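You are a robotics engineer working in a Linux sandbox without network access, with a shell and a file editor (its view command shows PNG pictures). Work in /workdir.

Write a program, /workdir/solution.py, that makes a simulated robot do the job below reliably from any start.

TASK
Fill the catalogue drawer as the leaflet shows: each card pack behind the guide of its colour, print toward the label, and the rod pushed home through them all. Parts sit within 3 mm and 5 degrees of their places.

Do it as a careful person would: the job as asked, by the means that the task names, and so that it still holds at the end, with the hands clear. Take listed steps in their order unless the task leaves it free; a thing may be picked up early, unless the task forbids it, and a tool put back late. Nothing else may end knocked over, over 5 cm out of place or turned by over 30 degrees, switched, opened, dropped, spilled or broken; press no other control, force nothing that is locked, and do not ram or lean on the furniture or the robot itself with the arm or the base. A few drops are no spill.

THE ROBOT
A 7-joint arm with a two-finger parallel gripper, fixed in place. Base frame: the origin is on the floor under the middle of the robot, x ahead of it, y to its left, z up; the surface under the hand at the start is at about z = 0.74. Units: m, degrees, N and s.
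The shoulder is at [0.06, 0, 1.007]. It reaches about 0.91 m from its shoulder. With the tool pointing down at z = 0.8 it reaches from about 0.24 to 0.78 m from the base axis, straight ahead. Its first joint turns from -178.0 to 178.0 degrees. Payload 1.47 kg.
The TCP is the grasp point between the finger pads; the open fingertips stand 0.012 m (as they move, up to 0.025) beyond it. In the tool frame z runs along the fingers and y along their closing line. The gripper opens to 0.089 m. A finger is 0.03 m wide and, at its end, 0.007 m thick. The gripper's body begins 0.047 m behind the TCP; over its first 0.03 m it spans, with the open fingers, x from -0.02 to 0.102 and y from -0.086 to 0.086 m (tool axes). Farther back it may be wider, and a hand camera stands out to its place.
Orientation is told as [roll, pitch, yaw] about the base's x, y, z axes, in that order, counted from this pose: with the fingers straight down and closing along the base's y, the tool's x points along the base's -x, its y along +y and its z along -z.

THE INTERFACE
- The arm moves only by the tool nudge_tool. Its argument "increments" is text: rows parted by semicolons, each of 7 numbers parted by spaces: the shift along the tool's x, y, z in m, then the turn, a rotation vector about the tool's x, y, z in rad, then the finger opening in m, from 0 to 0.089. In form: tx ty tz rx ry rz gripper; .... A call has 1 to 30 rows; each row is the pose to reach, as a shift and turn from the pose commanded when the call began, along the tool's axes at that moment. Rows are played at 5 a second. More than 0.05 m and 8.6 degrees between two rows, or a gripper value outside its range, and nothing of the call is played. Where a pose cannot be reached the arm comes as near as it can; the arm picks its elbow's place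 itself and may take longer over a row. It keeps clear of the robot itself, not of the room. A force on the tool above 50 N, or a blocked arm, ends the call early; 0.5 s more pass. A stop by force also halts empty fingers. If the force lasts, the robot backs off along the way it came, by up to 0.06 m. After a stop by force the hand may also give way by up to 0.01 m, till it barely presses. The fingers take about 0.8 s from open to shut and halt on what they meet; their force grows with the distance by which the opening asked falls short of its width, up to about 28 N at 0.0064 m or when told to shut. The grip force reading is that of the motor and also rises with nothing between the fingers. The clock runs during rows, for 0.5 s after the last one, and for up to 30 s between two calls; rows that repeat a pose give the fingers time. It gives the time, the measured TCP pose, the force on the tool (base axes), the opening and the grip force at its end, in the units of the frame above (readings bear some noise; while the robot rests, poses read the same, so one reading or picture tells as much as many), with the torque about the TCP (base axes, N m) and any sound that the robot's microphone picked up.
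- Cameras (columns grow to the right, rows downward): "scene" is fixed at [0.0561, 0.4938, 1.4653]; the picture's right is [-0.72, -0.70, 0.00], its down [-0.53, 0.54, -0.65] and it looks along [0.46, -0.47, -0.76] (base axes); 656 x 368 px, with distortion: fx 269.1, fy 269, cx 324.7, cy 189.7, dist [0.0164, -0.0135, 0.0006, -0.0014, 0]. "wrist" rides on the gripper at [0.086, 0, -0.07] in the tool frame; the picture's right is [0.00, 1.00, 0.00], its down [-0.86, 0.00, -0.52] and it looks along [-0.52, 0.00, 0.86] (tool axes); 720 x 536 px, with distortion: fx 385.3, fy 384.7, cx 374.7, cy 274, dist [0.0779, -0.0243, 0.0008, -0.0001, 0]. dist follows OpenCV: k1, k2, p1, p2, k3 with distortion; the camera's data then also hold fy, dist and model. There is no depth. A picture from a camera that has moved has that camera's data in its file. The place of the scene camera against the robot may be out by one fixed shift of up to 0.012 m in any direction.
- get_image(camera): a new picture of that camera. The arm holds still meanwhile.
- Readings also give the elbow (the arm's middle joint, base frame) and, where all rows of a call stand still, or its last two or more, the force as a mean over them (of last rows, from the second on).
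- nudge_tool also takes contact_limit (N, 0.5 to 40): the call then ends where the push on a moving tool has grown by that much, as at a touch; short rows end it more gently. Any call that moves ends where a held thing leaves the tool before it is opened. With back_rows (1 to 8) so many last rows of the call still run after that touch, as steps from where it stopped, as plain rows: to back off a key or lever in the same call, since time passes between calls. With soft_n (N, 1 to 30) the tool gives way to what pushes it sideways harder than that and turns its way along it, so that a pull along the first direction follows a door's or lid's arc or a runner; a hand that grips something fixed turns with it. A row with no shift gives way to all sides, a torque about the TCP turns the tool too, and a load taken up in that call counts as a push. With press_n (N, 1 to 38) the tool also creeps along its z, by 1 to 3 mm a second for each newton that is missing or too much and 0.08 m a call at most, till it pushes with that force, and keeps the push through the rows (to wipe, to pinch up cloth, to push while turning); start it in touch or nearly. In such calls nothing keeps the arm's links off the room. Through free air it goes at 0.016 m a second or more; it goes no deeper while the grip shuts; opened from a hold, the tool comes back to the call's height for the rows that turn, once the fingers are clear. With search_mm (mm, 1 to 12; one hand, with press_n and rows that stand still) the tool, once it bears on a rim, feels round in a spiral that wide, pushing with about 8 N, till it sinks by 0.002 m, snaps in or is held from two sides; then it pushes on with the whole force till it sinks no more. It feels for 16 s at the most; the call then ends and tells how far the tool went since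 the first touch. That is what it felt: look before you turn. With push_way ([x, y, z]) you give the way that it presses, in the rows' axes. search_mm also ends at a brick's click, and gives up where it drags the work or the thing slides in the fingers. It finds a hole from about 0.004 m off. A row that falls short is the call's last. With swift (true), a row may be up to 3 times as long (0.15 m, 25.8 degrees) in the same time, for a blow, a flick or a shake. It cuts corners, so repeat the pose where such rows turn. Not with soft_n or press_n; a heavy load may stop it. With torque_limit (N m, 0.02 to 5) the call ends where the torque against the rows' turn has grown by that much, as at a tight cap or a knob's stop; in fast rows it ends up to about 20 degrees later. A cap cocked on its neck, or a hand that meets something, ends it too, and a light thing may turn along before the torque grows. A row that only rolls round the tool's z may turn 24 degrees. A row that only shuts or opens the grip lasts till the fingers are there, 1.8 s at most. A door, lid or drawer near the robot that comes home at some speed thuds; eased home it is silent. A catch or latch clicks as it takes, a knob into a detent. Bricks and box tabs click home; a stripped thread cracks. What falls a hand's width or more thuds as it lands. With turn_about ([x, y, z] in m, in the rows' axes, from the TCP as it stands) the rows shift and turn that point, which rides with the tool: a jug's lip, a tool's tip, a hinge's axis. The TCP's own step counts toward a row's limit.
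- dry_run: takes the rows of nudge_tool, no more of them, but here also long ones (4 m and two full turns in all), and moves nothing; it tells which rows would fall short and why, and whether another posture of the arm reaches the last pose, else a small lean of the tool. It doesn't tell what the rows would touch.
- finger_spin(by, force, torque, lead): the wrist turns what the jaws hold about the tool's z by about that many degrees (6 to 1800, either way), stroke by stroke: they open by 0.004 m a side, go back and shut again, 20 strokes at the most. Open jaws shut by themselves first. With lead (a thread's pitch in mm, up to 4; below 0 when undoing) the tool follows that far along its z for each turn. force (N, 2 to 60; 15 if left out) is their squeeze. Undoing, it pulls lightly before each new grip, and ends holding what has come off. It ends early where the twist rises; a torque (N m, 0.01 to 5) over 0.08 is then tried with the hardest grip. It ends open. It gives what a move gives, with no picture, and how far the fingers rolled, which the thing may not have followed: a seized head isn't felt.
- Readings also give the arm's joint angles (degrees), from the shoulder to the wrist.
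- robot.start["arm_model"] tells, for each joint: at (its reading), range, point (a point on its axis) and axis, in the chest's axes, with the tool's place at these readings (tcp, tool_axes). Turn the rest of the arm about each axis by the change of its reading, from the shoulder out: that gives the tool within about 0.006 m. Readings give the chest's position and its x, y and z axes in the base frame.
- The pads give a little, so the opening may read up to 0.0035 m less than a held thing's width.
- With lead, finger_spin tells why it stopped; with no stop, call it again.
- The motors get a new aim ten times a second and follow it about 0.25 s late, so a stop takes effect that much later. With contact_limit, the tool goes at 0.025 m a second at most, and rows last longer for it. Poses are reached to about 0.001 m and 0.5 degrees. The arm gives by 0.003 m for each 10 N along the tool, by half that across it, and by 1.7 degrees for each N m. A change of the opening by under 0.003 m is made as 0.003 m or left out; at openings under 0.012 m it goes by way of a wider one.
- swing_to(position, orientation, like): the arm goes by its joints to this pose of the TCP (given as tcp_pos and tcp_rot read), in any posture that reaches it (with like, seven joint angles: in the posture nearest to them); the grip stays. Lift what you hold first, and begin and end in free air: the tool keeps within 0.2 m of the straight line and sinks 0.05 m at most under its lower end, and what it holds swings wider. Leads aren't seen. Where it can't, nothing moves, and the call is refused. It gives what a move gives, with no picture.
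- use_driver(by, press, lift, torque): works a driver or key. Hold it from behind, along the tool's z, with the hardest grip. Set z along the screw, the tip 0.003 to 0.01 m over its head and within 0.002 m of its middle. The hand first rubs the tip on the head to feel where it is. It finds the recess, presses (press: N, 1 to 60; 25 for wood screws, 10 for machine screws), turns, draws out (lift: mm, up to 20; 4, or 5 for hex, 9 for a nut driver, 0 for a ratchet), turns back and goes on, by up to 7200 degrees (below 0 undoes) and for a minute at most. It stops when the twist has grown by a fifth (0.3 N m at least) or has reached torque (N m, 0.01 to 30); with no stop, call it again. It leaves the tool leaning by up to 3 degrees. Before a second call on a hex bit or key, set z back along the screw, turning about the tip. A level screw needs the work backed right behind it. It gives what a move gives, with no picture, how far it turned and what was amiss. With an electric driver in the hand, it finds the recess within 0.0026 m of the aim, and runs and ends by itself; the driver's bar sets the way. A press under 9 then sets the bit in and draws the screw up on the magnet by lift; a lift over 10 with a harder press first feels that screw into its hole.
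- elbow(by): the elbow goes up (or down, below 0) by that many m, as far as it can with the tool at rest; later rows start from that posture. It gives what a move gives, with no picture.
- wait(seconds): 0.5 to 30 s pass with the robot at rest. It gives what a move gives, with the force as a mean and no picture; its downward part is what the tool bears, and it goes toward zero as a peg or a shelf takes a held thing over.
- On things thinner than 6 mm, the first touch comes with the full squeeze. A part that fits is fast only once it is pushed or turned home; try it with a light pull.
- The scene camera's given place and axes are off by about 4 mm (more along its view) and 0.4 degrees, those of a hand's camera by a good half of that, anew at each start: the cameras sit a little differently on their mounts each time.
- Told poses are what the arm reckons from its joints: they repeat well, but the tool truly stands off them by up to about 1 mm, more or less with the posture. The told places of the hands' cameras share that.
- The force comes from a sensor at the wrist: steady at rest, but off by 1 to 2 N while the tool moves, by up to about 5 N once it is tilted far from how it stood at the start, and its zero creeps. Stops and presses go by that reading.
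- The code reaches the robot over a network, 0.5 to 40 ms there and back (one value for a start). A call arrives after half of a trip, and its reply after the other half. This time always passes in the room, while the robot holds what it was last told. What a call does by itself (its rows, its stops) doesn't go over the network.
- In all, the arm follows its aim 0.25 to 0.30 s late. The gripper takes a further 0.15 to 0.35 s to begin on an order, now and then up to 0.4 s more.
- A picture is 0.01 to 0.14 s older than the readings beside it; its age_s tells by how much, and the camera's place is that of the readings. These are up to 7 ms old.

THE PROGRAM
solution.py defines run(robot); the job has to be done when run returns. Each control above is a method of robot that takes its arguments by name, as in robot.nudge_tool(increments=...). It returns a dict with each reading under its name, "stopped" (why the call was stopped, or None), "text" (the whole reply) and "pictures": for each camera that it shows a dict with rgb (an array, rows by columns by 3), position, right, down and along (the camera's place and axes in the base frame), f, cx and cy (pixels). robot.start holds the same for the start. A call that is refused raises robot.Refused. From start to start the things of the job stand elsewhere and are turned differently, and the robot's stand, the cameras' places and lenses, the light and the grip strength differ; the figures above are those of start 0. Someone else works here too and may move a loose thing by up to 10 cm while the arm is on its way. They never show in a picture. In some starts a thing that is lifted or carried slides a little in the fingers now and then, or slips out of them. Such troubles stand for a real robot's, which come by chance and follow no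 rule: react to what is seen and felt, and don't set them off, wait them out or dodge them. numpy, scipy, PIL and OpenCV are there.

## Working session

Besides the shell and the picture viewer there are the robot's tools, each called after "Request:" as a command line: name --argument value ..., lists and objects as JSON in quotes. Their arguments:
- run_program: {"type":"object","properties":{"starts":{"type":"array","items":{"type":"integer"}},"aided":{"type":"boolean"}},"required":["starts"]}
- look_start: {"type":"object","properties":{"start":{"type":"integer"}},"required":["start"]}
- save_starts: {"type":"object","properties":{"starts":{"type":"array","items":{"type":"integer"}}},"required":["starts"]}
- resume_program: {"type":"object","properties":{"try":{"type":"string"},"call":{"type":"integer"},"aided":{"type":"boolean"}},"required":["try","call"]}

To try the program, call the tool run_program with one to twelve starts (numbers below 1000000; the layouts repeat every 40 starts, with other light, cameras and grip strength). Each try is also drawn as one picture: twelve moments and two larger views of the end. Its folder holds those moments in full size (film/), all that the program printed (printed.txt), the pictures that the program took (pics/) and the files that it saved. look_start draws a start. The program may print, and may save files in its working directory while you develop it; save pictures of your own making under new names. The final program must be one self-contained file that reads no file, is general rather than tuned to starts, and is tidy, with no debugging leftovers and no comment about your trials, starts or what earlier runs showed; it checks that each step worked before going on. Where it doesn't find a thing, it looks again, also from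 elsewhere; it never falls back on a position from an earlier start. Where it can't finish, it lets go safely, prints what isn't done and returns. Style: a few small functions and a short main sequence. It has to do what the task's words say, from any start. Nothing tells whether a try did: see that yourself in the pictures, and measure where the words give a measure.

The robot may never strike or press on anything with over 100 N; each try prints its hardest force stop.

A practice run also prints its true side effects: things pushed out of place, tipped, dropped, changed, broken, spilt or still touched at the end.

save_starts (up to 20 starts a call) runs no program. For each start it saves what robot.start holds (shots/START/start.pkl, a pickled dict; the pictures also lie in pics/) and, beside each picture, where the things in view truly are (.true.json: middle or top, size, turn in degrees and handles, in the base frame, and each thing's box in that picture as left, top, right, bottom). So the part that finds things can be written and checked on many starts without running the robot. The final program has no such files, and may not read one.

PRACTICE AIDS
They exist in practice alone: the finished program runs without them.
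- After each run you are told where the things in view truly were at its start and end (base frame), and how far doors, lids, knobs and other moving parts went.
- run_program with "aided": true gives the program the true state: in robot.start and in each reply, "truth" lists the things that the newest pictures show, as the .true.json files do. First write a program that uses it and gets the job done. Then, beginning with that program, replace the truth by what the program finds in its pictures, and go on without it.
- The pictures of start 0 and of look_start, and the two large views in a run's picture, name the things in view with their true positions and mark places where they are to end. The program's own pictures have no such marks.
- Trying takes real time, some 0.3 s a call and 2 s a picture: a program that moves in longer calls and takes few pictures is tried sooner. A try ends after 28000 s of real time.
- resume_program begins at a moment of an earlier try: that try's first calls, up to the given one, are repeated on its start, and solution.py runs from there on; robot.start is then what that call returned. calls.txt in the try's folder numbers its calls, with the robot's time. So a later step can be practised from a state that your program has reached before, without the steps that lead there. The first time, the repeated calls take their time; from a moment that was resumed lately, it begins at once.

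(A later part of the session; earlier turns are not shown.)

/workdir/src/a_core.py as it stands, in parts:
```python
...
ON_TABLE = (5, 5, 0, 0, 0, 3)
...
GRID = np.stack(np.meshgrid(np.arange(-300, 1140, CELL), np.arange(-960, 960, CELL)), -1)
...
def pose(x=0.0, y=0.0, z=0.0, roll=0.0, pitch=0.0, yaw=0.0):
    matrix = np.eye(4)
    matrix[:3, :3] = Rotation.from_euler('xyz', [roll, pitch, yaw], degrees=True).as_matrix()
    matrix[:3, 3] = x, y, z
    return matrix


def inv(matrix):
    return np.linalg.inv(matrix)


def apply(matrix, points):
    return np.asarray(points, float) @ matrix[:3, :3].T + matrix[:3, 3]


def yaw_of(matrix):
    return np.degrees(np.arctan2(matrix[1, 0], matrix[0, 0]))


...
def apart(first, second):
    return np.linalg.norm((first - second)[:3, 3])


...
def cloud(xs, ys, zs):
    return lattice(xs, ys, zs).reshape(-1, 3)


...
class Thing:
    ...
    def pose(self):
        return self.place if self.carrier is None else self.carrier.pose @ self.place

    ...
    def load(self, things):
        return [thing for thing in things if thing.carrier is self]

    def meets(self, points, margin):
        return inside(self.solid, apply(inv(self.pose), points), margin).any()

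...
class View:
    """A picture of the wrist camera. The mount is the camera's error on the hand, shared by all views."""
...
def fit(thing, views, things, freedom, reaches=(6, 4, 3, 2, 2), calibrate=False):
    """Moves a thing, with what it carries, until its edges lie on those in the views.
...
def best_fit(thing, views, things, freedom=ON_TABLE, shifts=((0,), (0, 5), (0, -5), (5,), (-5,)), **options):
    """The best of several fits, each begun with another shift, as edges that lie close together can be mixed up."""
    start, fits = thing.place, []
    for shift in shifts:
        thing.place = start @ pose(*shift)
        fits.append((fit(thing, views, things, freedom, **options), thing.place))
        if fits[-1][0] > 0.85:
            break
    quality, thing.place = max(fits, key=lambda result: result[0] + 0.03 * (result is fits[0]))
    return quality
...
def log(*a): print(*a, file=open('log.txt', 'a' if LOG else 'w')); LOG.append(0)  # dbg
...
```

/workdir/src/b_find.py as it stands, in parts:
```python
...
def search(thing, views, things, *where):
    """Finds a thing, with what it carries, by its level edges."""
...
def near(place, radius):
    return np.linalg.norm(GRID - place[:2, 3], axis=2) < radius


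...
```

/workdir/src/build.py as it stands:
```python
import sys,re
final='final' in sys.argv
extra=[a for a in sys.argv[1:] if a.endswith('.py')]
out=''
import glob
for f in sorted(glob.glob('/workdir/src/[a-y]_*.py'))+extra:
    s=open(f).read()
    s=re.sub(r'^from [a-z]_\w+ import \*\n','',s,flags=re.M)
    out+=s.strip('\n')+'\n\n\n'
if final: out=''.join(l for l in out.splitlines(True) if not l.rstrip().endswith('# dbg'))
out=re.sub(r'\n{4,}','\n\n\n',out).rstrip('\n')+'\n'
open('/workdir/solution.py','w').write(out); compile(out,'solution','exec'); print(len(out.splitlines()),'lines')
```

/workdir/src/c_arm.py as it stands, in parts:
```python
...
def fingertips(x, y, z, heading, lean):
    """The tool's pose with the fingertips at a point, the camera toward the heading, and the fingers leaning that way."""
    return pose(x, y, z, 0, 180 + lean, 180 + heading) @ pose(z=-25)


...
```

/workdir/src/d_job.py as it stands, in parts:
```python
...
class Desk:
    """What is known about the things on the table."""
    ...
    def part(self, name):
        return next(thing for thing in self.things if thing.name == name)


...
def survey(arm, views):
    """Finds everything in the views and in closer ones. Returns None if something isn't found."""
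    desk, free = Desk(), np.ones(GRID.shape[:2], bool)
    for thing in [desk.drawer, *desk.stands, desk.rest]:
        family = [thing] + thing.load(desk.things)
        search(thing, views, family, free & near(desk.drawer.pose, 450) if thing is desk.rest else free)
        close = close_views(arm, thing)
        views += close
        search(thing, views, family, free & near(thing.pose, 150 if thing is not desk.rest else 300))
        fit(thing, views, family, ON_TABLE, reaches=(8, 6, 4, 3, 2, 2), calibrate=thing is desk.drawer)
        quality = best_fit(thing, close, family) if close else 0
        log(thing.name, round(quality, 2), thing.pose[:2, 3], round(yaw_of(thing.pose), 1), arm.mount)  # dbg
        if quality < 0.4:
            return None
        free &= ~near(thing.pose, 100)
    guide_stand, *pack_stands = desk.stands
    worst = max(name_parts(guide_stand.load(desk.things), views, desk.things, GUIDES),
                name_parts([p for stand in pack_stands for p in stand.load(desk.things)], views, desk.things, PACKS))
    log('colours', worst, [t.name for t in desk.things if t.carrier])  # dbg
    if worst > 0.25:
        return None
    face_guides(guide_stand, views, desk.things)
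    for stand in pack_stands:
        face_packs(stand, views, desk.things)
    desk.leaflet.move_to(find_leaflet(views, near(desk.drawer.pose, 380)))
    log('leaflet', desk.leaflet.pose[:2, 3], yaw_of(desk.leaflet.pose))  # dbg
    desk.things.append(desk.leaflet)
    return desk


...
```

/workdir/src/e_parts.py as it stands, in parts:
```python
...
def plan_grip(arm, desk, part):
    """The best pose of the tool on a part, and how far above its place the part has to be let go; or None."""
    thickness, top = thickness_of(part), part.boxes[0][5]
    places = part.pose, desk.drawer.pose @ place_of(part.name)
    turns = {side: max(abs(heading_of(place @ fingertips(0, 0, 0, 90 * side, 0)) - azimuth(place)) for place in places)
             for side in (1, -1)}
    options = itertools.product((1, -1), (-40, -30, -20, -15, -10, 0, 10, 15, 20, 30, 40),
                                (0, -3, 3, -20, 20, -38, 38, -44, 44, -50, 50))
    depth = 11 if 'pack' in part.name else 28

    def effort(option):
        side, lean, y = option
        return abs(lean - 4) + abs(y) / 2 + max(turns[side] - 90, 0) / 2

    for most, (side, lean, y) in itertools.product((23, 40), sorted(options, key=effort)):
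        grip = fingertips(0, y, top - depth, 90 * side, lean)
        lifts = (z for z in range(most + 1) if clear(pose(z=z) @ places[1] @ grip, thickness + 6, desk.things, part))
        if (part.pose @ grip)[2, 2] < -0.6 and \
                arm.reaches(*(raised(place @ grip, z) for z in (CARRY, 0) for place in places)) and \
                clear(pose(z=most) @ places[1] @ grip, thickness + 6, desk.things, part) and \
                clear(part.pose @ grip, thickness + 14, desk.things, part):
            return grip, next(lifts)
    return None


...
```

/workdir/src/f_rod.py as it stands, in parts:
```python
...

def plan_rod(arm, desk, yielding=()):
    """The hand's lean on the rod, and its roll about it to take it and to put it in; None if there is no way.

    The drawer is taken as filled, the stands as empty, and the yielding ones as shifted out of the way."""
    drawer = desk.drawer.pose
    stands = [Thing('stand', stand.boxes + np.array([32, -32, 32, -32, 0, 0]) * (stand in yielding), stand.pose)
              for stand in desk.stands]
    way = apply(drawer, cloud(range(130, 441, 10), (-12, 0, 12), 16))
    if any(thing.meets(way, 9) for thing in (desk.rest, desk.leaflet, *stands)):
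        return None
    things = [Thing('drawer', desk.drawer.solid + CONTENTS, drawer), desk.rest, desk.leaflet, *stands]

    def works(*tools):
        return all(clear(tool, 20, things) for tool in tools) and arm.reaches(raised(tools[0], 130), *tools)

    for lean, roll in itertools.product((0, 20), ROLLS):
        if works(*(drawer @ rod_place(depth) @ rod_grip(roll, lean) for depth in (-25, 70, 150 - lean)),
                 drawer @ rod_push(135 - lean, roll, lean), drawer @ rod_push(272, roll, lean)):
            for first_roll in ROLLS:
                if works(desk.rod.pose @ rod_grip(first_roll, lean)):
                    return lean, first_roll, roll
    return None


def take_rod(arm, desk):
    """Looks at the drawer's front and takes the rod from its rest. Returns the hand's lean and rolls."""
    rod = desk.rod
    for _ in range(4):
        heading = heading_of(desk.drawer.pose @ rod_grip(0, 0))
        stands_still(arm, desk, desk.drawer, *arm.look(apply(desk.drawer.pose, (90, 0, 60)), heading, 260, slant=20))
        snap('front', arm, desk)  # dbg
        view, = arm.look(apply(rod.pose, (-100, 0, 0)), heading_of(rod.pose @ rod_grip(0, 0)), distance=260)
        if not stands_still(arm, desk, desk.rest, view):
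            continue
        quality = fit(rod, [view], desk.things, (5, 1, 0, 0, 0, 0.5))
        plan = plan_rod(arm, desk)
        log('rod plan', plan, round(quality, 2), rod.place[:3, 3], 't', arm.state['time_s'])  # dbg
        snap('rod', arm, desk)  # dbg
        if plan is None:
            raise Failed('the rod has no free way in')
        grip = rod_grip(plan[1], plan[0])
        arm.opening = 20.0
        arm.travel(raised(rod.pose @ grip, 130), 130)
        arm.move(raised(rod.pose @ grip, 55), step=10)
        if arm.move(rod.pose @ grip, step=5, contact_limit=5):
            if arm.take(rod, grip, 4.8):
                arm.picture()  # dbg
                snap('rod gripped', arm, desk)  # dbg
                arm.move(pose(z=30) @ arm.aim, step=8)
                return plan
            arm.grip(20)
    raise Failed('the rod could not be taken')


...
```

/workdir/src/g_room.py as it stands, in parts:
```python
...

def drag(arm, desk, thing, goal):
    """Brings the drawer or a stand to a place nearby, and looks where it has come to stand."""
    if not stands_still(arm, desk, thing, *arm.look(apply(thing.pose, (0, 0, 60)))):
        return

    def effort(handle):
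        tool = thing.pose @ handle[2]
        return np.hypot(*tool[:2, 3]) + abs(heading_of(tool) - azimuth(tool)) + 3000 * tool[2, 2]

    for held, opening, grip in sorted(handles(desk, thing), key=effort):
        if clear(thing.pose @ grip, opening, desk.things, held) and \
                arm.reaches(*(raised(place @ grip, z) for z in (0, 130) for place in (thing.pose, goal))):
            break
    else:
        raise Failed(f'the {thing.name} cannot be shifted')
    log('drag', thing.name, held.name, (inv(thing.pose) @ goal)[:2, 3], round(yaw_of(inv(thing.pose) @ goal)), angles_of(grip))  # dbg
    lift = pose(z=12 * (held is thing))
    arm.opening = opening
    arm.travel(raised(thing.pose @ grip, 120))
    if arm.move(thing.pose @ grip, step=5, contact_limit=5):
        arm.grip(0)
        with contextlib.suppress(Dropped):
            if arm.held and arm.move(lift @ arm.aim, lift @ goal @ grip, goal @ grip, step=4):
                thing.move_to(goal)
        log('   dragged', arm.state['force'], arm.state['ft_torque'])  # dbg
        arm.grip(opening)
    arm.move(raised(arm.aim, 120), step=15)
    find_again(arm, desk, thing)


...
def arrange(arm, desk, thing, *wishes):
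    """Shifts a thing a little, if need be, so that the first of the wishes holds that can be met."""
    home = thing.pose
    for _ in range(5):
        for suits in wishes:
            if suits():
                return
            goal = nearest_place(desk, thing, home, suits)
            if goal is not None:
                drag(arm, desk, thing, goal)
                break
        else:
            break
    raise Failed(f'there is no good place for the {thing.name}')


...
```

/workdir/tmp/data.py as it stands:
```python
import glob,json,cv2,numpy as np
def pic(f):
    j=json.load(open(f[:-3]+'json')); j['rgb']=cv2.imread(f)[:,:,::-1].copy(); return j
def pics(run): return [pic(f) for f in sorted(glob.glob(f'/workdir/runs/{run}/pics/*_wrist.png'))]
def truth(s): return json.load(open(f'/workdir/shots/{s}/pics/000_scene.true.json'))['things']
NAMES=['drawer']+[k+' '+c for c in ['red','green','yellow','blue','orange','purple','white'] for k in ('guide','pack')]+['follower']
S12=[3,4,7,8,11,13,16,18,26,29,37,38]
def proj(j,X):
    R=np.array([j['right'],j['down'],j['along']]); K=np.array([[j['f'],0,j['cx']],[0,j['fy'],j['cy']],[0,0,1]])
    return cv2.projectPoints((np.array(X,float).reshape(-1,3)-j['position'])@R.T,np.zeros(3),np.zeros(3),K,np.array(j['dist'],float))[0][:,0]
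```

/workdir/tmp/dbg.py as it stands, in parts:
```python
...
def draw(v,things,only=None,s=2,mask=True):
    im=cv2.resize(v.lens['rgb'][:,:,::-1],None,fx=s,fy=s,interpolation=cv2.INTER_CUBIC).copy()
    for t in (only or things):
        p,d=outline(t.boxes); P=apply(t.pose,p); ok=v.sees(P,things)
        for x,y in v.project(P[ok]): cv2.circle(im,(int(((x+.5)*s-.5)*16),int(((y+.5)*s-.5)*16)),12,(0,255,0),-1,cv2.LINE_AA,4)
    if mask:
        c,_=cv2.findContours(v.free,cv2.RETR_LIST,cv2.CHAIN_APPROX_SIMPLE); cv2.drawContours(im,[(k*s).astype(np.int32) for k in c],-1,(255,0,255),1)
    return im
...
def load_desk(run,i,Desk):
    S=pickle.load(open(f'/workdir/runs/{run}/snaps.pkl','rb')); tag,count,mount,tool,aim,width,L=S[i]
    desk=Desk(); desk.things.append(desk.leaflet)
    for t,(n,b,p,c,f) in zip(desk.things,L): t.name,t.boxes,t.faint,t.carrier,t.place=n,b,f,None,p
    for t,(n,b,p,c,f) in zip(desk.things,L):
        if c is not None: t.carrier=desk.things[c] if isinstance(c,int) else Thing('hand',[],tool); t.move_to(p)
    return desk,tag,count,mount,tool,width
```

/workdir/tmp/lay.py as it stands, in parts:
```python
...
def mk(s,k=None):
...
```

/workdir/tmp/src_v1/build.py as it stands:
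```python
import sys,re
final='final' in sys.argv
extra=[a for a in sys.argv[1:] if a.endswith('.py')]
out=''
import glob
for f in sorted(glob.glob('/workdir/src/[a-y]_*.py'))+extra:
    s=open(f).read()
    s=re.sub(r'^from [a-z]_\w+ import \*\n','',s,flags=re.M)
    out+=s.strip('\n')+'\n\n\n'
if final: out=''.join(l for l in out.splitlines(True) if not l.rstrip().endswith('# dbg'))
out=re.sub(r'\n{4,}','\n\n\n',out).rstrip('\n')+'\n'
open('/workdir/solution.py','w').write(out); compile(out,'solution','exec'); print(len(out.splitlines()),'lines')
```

View /workdir/tmp/a.png

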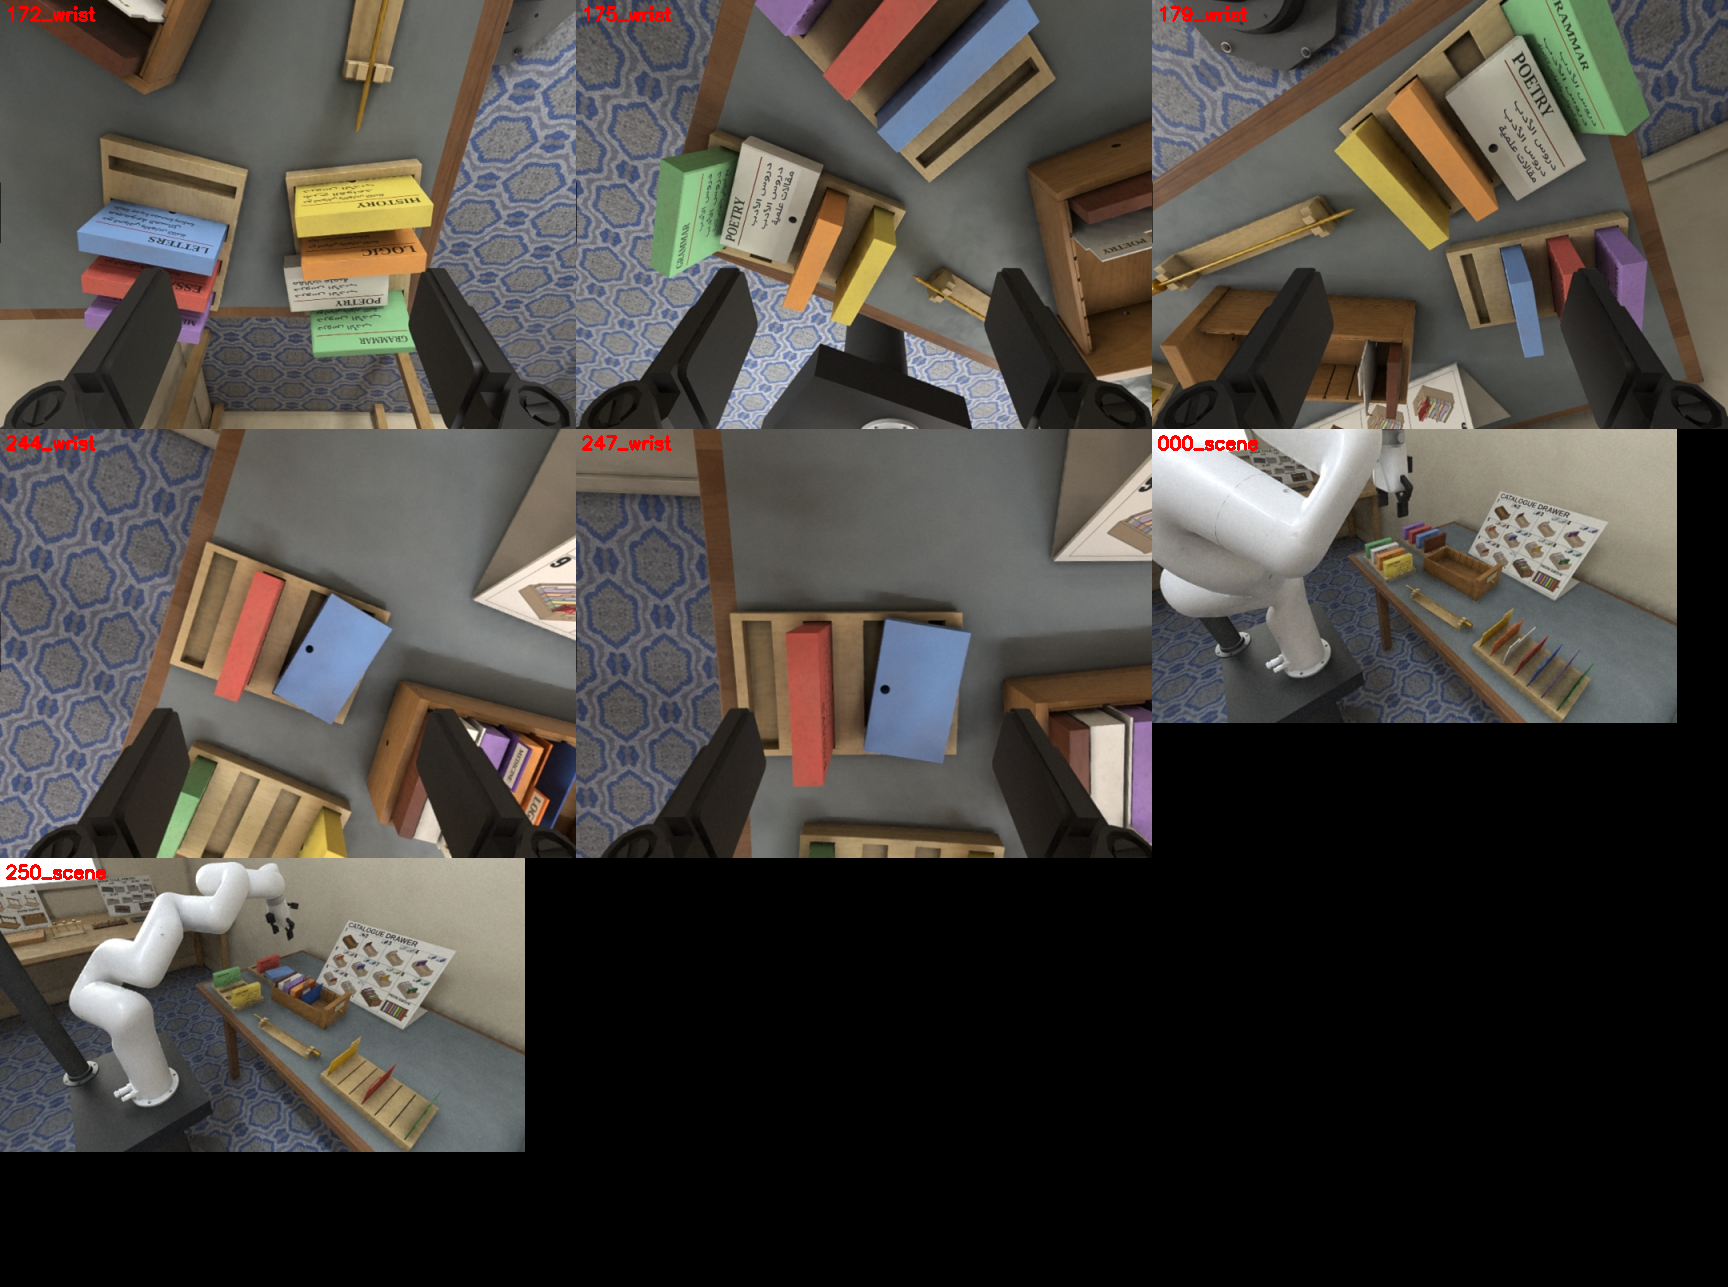

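View /workdir/tmp/b.png

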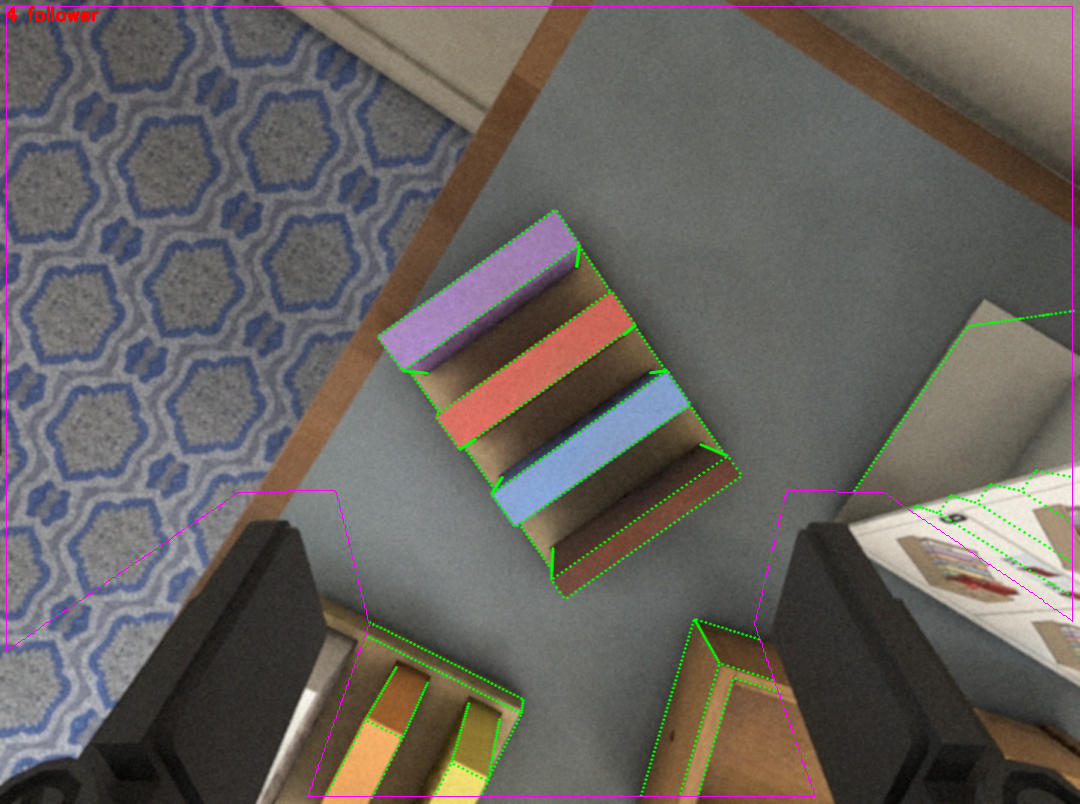

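```bash
cd /workdir/tmp && cat > t20.py <<'E'
from dbg import *
from d_job import *
run='020_start126'; P=pics(run)
desk,tag,count,mount,tool,width=load_desk(run,3,Desk)
print(len(P),[ (p.get('age_s')) for p in P[-5:]])
v=View(P[20-1+0],mount,89)
ims=[draw(View(P[i],mount,89),desk.things,s=1.3) for i in (20,21)]
cv2.imwrite('a.png',np.hstack(ims))
E
python t20.py; tail -22 ../runs/020_start126/calls.txt | cut -c1-200; grep -A42 "white guide grip" ../runs/020_start122/log.txt | cut -c1-150 | tail -30
```

```text
23 [0.024, 0.029, 0.028, 0.03, 0.038]
59 90.7 s nudge_tool
60 90.7 s get_image
61 95.5 s nudge_tool
62 97.2 s swing_to
63 98.2 s nudge_tool
64 102.4 s nudge_tool
65 104.6 s nudge_tool
66 108.2 s nudge_tool
67 110.1 s nudge_tool
68 111.9 s nudge_tool
69 116.3 s nudge_tool
70 117.1 s nudge_tool
71 117.1 s get_image
72 120.1 s nudge_tool
73 122.0 s swing_to
74 122.8 s nudge_tool
75 122.8 s get_image
76 126.1 s nudge_tool
77 126.9 s nudge_tool
78 126.9 s get_image
79 127.3 s get_image
80 127.4 s get_image
  stop row 16: the force on th [ -0.2   0.1 -21.2] [-0.8, 0.3, 0.6]
   squared [-0.1  0.1  7.2] [-0.8, 0.3, 0.6]
   drawer 0.88 [0.  0.2] -0.0
   hand 1.0 [-0.3 -0.  -0. ] [-0.  0.  0.]
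  stop row 19: the force on th [ 8.4 -6.4 -0.5] [-0.3, 0.2, -0.7]
   felt 1.4 [-0.3, 0.2, -0.7]
  stop row 9: the force on the [ 0.9 -0.2 -2.1] [-1.3, 0.2, 0.6]
   corner False [ 0.4 -2.6 52. ] [-5.2 -0.  -0.4] [-1.3, 0.2, 0.6]
   down [ 0.4 -2.6 52. ] [-5.2 -0.  -0.4] [-1.3, 0.2, 0.6]
CAUGHT white guide
  stop row 18: the force on th [ -1.8   0.8 -19. ] [-0.9, -0.2, 0.6]
   squared [0.2 2.  5. ] [-0.9, -0.2, 0.6]
   drawer 0.85 [-0.1  0. ] -0.0
   hand 0.96 [ 0.2  0.  -0. ] [-0.   0.  -0.1]
  stop row 22: the force on th [ 7.4 -5.   0. ] [-0.9, 0.3, -0.3]
   felt -0.6 [-0.9, 0.3, -0.3]
  stop row 6: the force on the [ 2.9 -2.  -0.4] [-0.7, 0.6, -0.3]
   corner True [-0.   0.9 50.2] [-4.9  0.1 -0. ] [-0.7, 0.6, -0.3]
   down [-0.   1.2  0.3] [-0.3 -0.1  0.2] [-0.7, -0.2, 0.3]
   drawer 0.8 [-0.1  0. ] 0.0
   placed 0.73 [-0.1  0.   0.2] [ 0.1 -0.1  0.4]
white pack grip [ 0.  0. 64.] [180.   0.  90.] lift 16 t 221.1
   pack stand 0.76 [-0.2 -0.2] 0.0
   part 1.0
   gripped 24.0 27.8 [-0.5, 0.1, 0.4]
DROPPED stopped in row 7:  [508.8 298.6 951. ] 235.5 chest axes: [[
  swing True [8.1, 7.6, 36.1, 105.3, -4.9, 68.5, -104.9] [  42.1    7.8    0.   103.2    0.    68.9 -108.3]
white pack grip [ 0.  0. 64.] [180.   0.  90.] lift 16 t 253.1
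   pack stand 0.55 [ 0.1 -0.1] -0.1
   part 0.29
```

View /workdir/tmp/a.png

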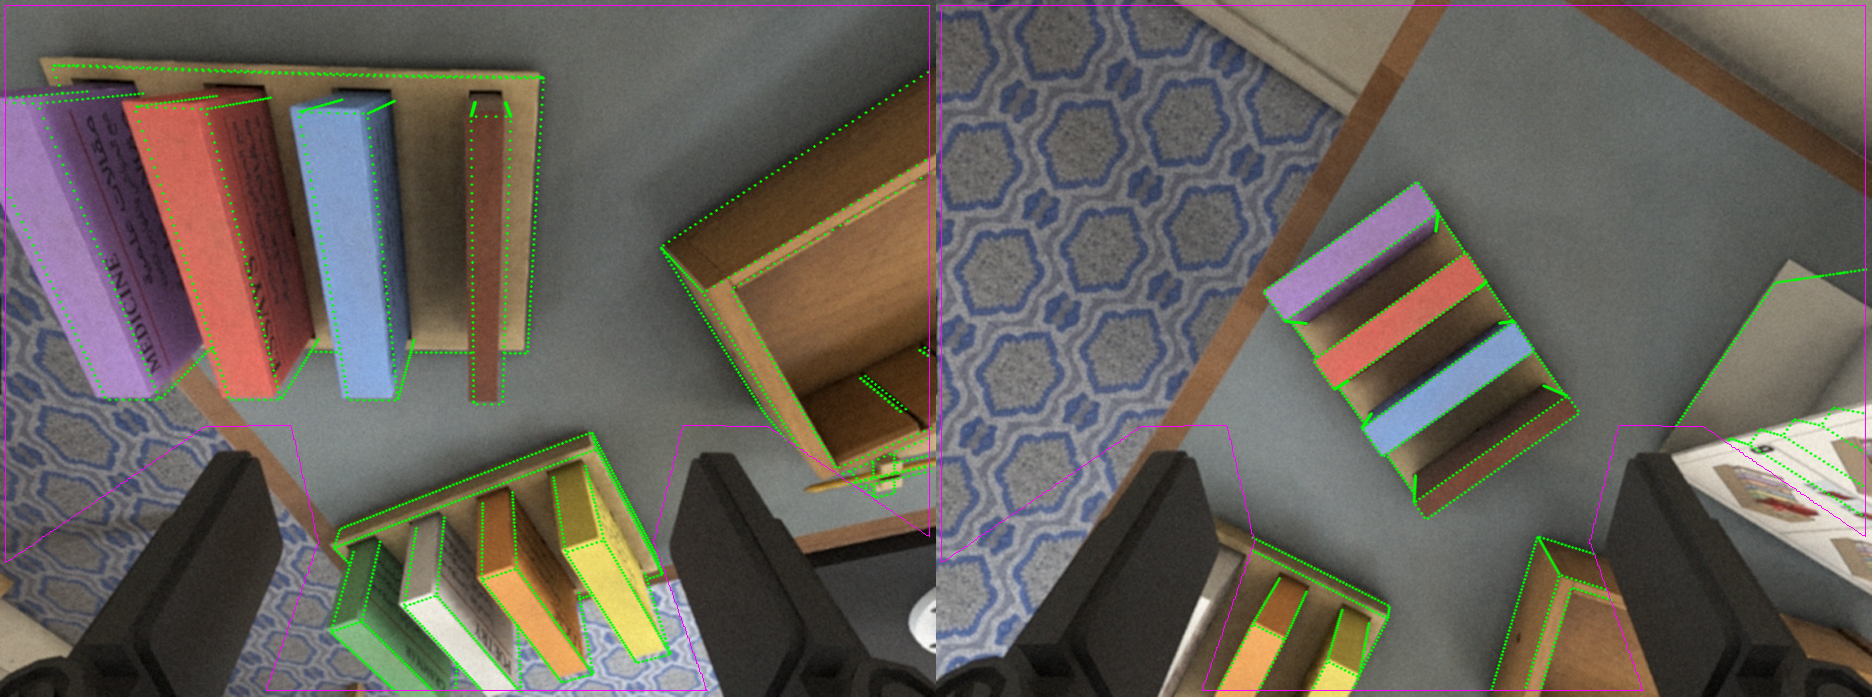

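```bash
cd /workdir && for d in runs/018_* runs/020_*; do echo "$d $(grep -m1 '^drawer' $d/log.txt) | $(grep -h '^guide stand\|^pack stand\|^rod rest' $d/log.txt | awk '{printf "%s ", $3}')"; done; sed -n 1,30p runs/020_start126/log.txt | grep -v swing; grep "drawer" runs/020_start126/printed.txt | head -3
```

```text
runs/018_start106 drawer 0.9 [ 684.6 -122.7] -88.4 [ 0.3 -4.6 -4.3 -0.3  0.  -0. ] | 0.76 0.92 0.82 0.79 
runs/018_start109 drawer 0.91 [478.5  -0.5] 91.4 [-1.1 -4.  -1.4  0.   0.1 -0.1] | 0.83 0.87 0.89 0.78 
runs/018_start118 drawer 0.9 [679.4  10.8] -82.9 [-0.6 -1.2 -1.2  0.2  0.2  0. ] | 0.86 0.92 0.83 0.75 
runs/018_start119 drawer 0.9 [576.8 -42.2] -90.1 [ 0.8 -0.7 -0.7 -0.   0.  -0.1] | 0.8 0.85 0.91 0.71 
runs/018_start82 drawer 0.75 [605.6  14.4] -105.4 [ 0.6  0.6  2.4 -0.2  0.1  0.2] | 0.79 0.89 0.82 0.72 
runs/018_start84 drawer 0.69 [570.  -53.4] -101.9 [-0.1 -0.6  1.  -0.1 -0.  -0. ] | 0.79 0.77 0.86 0.75 
runs/018_start86 drawer 0.89 [449.9  28. ] -94.9 [ 0.2 -0.9  0.8 -0.1  0.2  0.2] | 0.75 0.95 0.83 0.75 
runs/018_start91 drawer 0.34 [ 573.4 -160.9] -88.4 [ 1.6 -0.2  2.1 -0.  -0.1 -0.2] | 0.78 0.81 0.88 0.79 0.74 0.88 0.82 0.77 
runs/018_start96 drawer 0.84 [676.6 -92.5] -65.3 [-1.5 -2.4 -2.9  0.  -0.1 -0.1] | 0.68 0.93 0.86 0.76 
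runs/018_start98 drawer 0.9 [624.3 -63.7] 78.7 [-2.   0.5  6.1  0.   0.3 -0.2] | 0.83 0.92 0.82 0.77 
runs/020_start122 drawer 0.87 [605.1  15. ] -105.4 [ 1.8  0.1 -3.  -0.   0.2 -0.1] | 0.77 0.89 0.73 0.81 
runs/020_start126 drawer 0.62 [452.4  30.8] -94.8 [-1.2  2.7  2.4  0.6  0.1 -0.5] | 0.76 0.76 0.7 0.75 
runs/020_start131 drawer 0.84 [ 567.2 -162. ] -88.5 [ 3.1 -1.9 -0.8 -0.6 -0.1  0.2] | 0.79 0.82 0.94 0.76 
runs/020_start134 drawer 0.77 [ 681.1 -129.3] -79.0 [ 1.2 -0.9  1.  -0.   0.2  0.1] | 0.74 0.8 0.92 0.7 
runs/020_start136 drawer 0.84 [678. -92.] -65.3 [ 0.3 -3.6 -0.4 -0.1 -0.2  0.1] | 0.74 0.88 0.84 0.83 
runs/020_start138 drawer 0.9 [624.9 -64.9] 78.6 [-2.2  0.3  1.  -0.1 -0.   0.2] | 0.78 0.92 0.83 0.74 
runs/020_start146 drawer 0.9 [ 683.7 -122.7] -88.5 [-1.9 -2.   3.9  0.  -0.   0.1] | 0.7 0.88 0.81 0.83 
runs/020_start149 drawer 0.9 [478.1   0.5] 91.4 [ 0.7 -2.5  0.2  0.   0.2 -0.1] | 0.82 0.87 0.97 0.75 
runs/020_start158 drawer 0.92 [680.2  12.2] -82.8 [-1.2 -4.1 -3.4 -0.  -0.  -0.1] | 0.86 0.95 0.8 0.81 
runs/020_start159 drawer 0.84 [576.5 -42.3] -90.1 [ 2.2 -3.6 -2.1 -0.5  0.   0.2] | 0.78 0.9 0.84 0.8 
drawer 0.62 [452.4  30.8] -94.8 [-1.2  2.7  2.4  0.6  0.1 -0.5]
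guide stand 0.76 [ 425.4 -314. ] 107.7 [-1.2  2.7  2.4  0.6  0.1 -0.5]
pack stand 0.76 [286.1 365.3] 95.2 [-1.2  2.7  2.4  0.6  0.1 -0.5]
pack stand 0.7 [563.3 354.6] 67.6 [-1.2  2.7  2.4  0.6  0.1 -0.5]
rod rest 0.75 [ 288.6 -123.9] -90.6 [-1.2  2.7  2.4  0.6  0.1 -0.5]
colours 0.13091565668672298 ['rod', 'green guide', 'purple guide', 'blue guide', 'red guide', 'white guide', 'orange guide', 'yellow guide', 'yellow pack', 'orange pack', 'white pack', 'green pack', 'follower', 'blue pack', 'red pack', 'purple pack']
tabs [0.0, 0.3, 0.4, 0.59, 0.33, 0.0, 0.53]
print 0.044 0.075
print 0.006 0.071
leaflet [592. -64.] -90.00000000000001
   drawer 0.76 [ 0.1 -4. ] 0.0
AGAIN drawer 0.73 [-0.1 -3.6] 0.0
   drawer 0.73 [ 0.2 -0.2] 0.0
drag drawer drawer [-0.1  3.8] 20 [180.   0. 180.]
   dragged [-0.8, -0.3, -4.7] [-0.19, 0.12, -0.03]
AGAIN drawer 0.72 [-1.4 -0.3] 0.4
follower grip [ 0.  0. 50.] [180.   0.  90.] lift 4 t 117.1
   pack stand 0.66 [ 3.2 -2.6] -0.1
AGAIN pack stand 0.91 [ 0.5 -0.1] 0.1
   part 0.02
```

```bash
cd /workdir/tmp && cat > t21.py <<'E'
from dbg import *
from g_room import *
import lay
run='020_start146'
S=pickle.load(open(f'/workdir/runs/{run}/snaps.pkl','rb'))
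arm,_=lay.mk(26)
for i in (3,4,len(S)-1):
    desk,tag,count,mount,tool,width=load_desk(run,i,Desk)
    drawer=desk.drawer.pose
    print(tag,plan_rod(arm,desk),[ (t.name,t.pose[:2,3],round(yaw_of(t.pose),1)) for t in [desk.drawer,desk.rest,*desk.stands]])
    way = apply(drawer, cloud(range(130, 441, 10), (-12, 0, 12), 16))
    print([(t.name,t.meets(way,9),t.meets(way,6)) for t in (desk.rest, desk.leaflet, *desk.stands)])
E
python t21.py
```

```text
follower (20, 0, 15) [('drawer', array([ 693.25, -102.86]), np.float64(-84.5)), ('rod rest', array([ 514.06, -225.75]), np.float64(-74.7)), ('guide stand', array([ 564.36, -450.6 ]), np.float64(56.5)), ('pack stand', array([473.05, 231.3 ]), np.float64(90.5)), ('pack stand', array([655.59, 212.05]), np.float64(98.1))]
[('rod rest', np.False_, np.False_), ('leaflet', np.False_, np.False_), ('guide stand', np.False_, np.False_), ('pack stand', np.False_, np.False_), ('pack stand', np.False_, np.False_)]
follower (20, 0, 15) [('drawer', array([ 693.25, -102.86]), np.float64(-84.5)), ('rod rest', array([ 514.06, -225.75]), np.float64(-74.7)), ('guide stand', array([ 564.36, -450.6 ]), np.float64(56.5)), ('pack stand', array([473.05, 231.3 ]), np.float64(90.5)), ('pack stand', array([655.59, 212.05]), np.float64(98.1))]
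[('rod rest', np.False_, np.False_), ('leaflet', np.False_, np.False_), ('guide stand', np.False_, np.False_), ('pack stand', np.False_, np.False_), ('pack stand', np.False_, np.False_)]
failed None [('drawer', array([ 693.54, -102.62]), np.float64(-84.6)), ('rod rest', array([ 514.89, -225.64]), np.float64(-74.4)), ('guide stand', array([ 565.2 , -449.31]), np.float64(56.8)), ('pack stand', array([473.29, 231.47]), np.float64(90.5)), ('pack stand', array([655.2 , 211.86]), np.float64(98.2))]
[('rod rest', np.False_, np.False_), ('leaflet', np.False_, np.False_), ('guide stand', np.True_, np.False_), ('pack stand', np.False_, np.False_), ('pack stand', np.False_, np.False_)]
```

```bash
cd /workdir && for d in runs/017_* runs/018_* runs/020_*; do echo "== ${d##*/}: $(python3 - $d <<'E'
import sys,re
out=[];name=''
try: L=open(sys.argv[1]+'/log.txt').read().splitlines()
except: L=open(sys.argv[1]+'/printed.txt').read().splitlines()
for l in L:
    m=re.match(r'(\w+)( \w+)? grip',l)
    if m: name=m.group(1)[0]+(m.group(2) or ' F')[1].upper()
    if l.strip().startswith('down') and not name.endswith('P'):
        z=float(re.findall(r'-?\d+\.?\d*',l.split(']')[0])[-1]); out.append(f'{name}:{z:.0f}')
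    if 'squared' in l: out.append('sq%.0f'%float(re.findall(r'-?\d+\.?\d*',l.split(']')[0])[-1]))
    if 'DROPPED' in l: out.append(name+':DROP')
print(' '.join(out))
E
)"; done
```

```text
== 017_start44: fF:5 wG:0 pG:1 oG:1 bG:1 yG:1 gG:0 rG:47 rG:50 rG:50 rG:50
== 017_start46: fF:56 fF:7 fF:7 fF:12
== 017_start51: fF:5 wG:0
== 017_start53: fF:5 wG:1 pG:1 oG:1 bG:-0 yG:1 gG:0 rG:19
== 017_start69: fF:4 wG:1 wP:DROP
== 017_start78: fF:7 wG:-0 pG:0 oG:0 bG:1 yG:4 gG:1 rG:48 rG:50 rG:43 rG:51
== 018_start106: fF:43 sq8 fF:34 sq-2 fF:28 sq8 fF:19
== 018_start109: fF:5 wG:0 sq0 pG:45 sq-1 pG:44 sq-1 pG:46 sq-0 pG:46 sq-0 pG:45 sq-1 pG:44 sq-0 pG:45 sq-0
== 018_start118: fF:7 wG:0 pG:0 pP:DROP sq7
== 018_start119: fF:4 wG:0 pG:0 oG:0 sq-0 bG:0 yG:1 gG:45 sq2 gG:2 rG:35 rP:DROP
== 018_start82: fF:4 sq0 wG:47 sq13 wG:36 sq1 wG:35 sq-0 wG:34 sq2 wG:29 sq0 wG:29 sq-1
== 018_start84: fF:4 wG:1 pG:0 oG:0 bG:0 yG:0 gG:-0 rG:35
== 018_start86: fF:4 sq6 wG:-0 pG:1 sq-0 oG:5 bG:0 bP:DROP
== 018_start91: 
== 018_start96: fF:48 sq-0 fF:4 sq-0 wG:0 sq0 sq0 sq0 sq0 sq0 sq0 sq1
== 018_start98: fF:4 wG:0 pG:1 oG:48 sq0 oG:46 sq-0 oG:1 bG:0 yG:0
== 020_start122: fF:4 wG:54 sq7 wG:52 sq5 wG:0 wP:DROP
== 020_start126: 
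== 020_start131: 
== 020_start134: fF:5 wG:0 pG:-0 oG:0 bG:1 yG:0 gG:0 rG:35
== 020_start136: 
== 020_start138: 
== 020_start146: fF:4 wG:0 pG:1 oG:-0 bG:1 yG:0 gG:4 rG:35
== 020_start149: fF:4 wG:1 pG:0 oG:0 bG:0 yG:-0 gG:1 rG:35
== 020_start158: fF:7 wG:1 pG:0 oG:0 bG:0 bP:DROP
== 020_start159: fF:4 wG:1 pG:0 oG:0 bG:0 yG:0 gG:0 rG:36
```

```bash
cd /workdir/src && python - <<'E'
import re
def sub(f,a,b,n=1):
    s=open(f).read(); assert s.count(a)>=1,(f,a); open(f,'w').write(s.replace(a,b))
sub('e_parts.py',"    depth = 11 if 'pack' in part.name else 28\n","")
sub('e_parts.py',"itertools.product((23, 40), sorted(options, key=effort))","itertools.product((38, 55) if 'pack' in part.name else (23, 40), sorted(options, key=effort))")
sub('e_parts.py',"fingertips(0, y, top - depth, 90 * side, lean)","fingertips(0, y, top - (26 if 'pack' in part.name else 28), 90 * side, lean)")
sub('a_core.py',"""    start, fits = thing.place, []
    for shift in shifts:
        thing.place = start @ pose(*shift)
        fits.append((fit(thing, views, things, freedom, **options), thing.place))
        if fits[-1][0] > 0.85:
            break
    quality, thing.place = max(""","""    mount = views[0].mount
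    start, mount_before, fits = thing.place, mount.copy(), []
    for shift in shifts:
        thing.place, mount[:] = start @ pose(*shift), mount_before
        fits.append((fit(thing, views, things, freedom, **options), thing.place, mount.copy()))
        if fits[-1][0] > 0.85:
            break
    quality, thing.place, mount[:] = max(""")
sub('d_job.py',"        fit(thing, views, family, ON_TABLE, reaches=(8, 6, 4, 3, 2, 2), calibrate=thing is desk.drawer)\n",
"        best_fit(thing, views, family, reaches=(8, 6, 4, 3, 2, 2), calibrate=thing is desk.drawer)\n")
sub('f_rod.py',"def plan_rod(arm, desk, yielding=()):","def plan_rod(arm, desk, yielding=(), give=32):")
sub('f_rod.py',"np.array([32, -32, 32, -32, 0, 0]) * (stand in yielding)","np.array([1, -1, 1, -1, 0, 0]) * give * (stand in yielding)")
sub('f_rod.py',"plan = plan_rod(arm, desk)\n","plan = plan_rod(arm, desk) or plan_rod(arm, desk, desk.stands, give=3)\n")
sub('g_room.py',"""    home = thing.pose
""","""    home, slack = thing.pose, np.eye(4)
""")
sub('g_room.py',"""                drag(arm, desk, thing, goal)
""","""                drag(arm, desk, thing, goal @ slack)
                slack = inv(thing.pose) @ goal @ slack if apart(thing.pose, goal @ slack) < 10 else np.eye(4)
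""")
E
cd ../tmp && cat > t22.py <<'E'
from dbg import *
from d_job import *
import d_job,a_core,b_find,glob,time
class A: pass
for run in sys.argv[1:]:
    P=pics(run); mount=np.zeros(6); V=[View(p,mount) for p in P[:15]]
    it=iter([V[6:8]]); desk=Desk(); t=time.time()
    thing=desk.drawer; family=[thing]; free=np.ones(GRID.shape[:2],bool); views=V[:6]
    search(thing,views,family,free); views=V[:8]
    search(thing,views,family,near(thing.pose,150))
    q0=best_fit(thing,views,family,reaches=(8,6,4,3,2,2),calibrate=True)
    q=best_fit(thing,V[6:8],family)
    print(run,round(q0,2),round(q,2),thing.pose[:2,3],round(yaw_of(thing.pose),1),mount,round(time.time()-t),flush=True)
E
python t22.py 020_start126 018_start91 018_start84 018_start82 020_start134 020_start131
```

```text
020_start126 0.76 0.82 [450.6   28.68] -94.8 [ 1.23  0.01  2.23  0.32  0.15 -0.43] 5
018_start91 0.76 0.84 [ 566.15 -160.85] -88.3 [ 0.44 -1.96  2.64 -0.39 -0.01 -0.26] 5
018_start84 0.8 0.87 [570.32 -53.07] -101.9 [-0.34 -0.38  0.74  0.01 -0.01  0.01] 5
018_start82 0.73 0.77 [605.8   14.27] -105.4 [ 0.22  0.24  2.4  -0.22  0.13  0.22] 6
020_start134 0.73 0.79 [ 681.63 -129.13] -79.0 [0.27 0.07 0.77 0.17 0.25 0.09] 5
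020_start131 0.77 0.85 [ 567.47 -162.05] -88.5 [ 2.46 -1.3  -0.6  -0.52 -0.05  0.21] 5
```

```bash
cd /workdir/src && python build.py
```

```text
1150 lines
```

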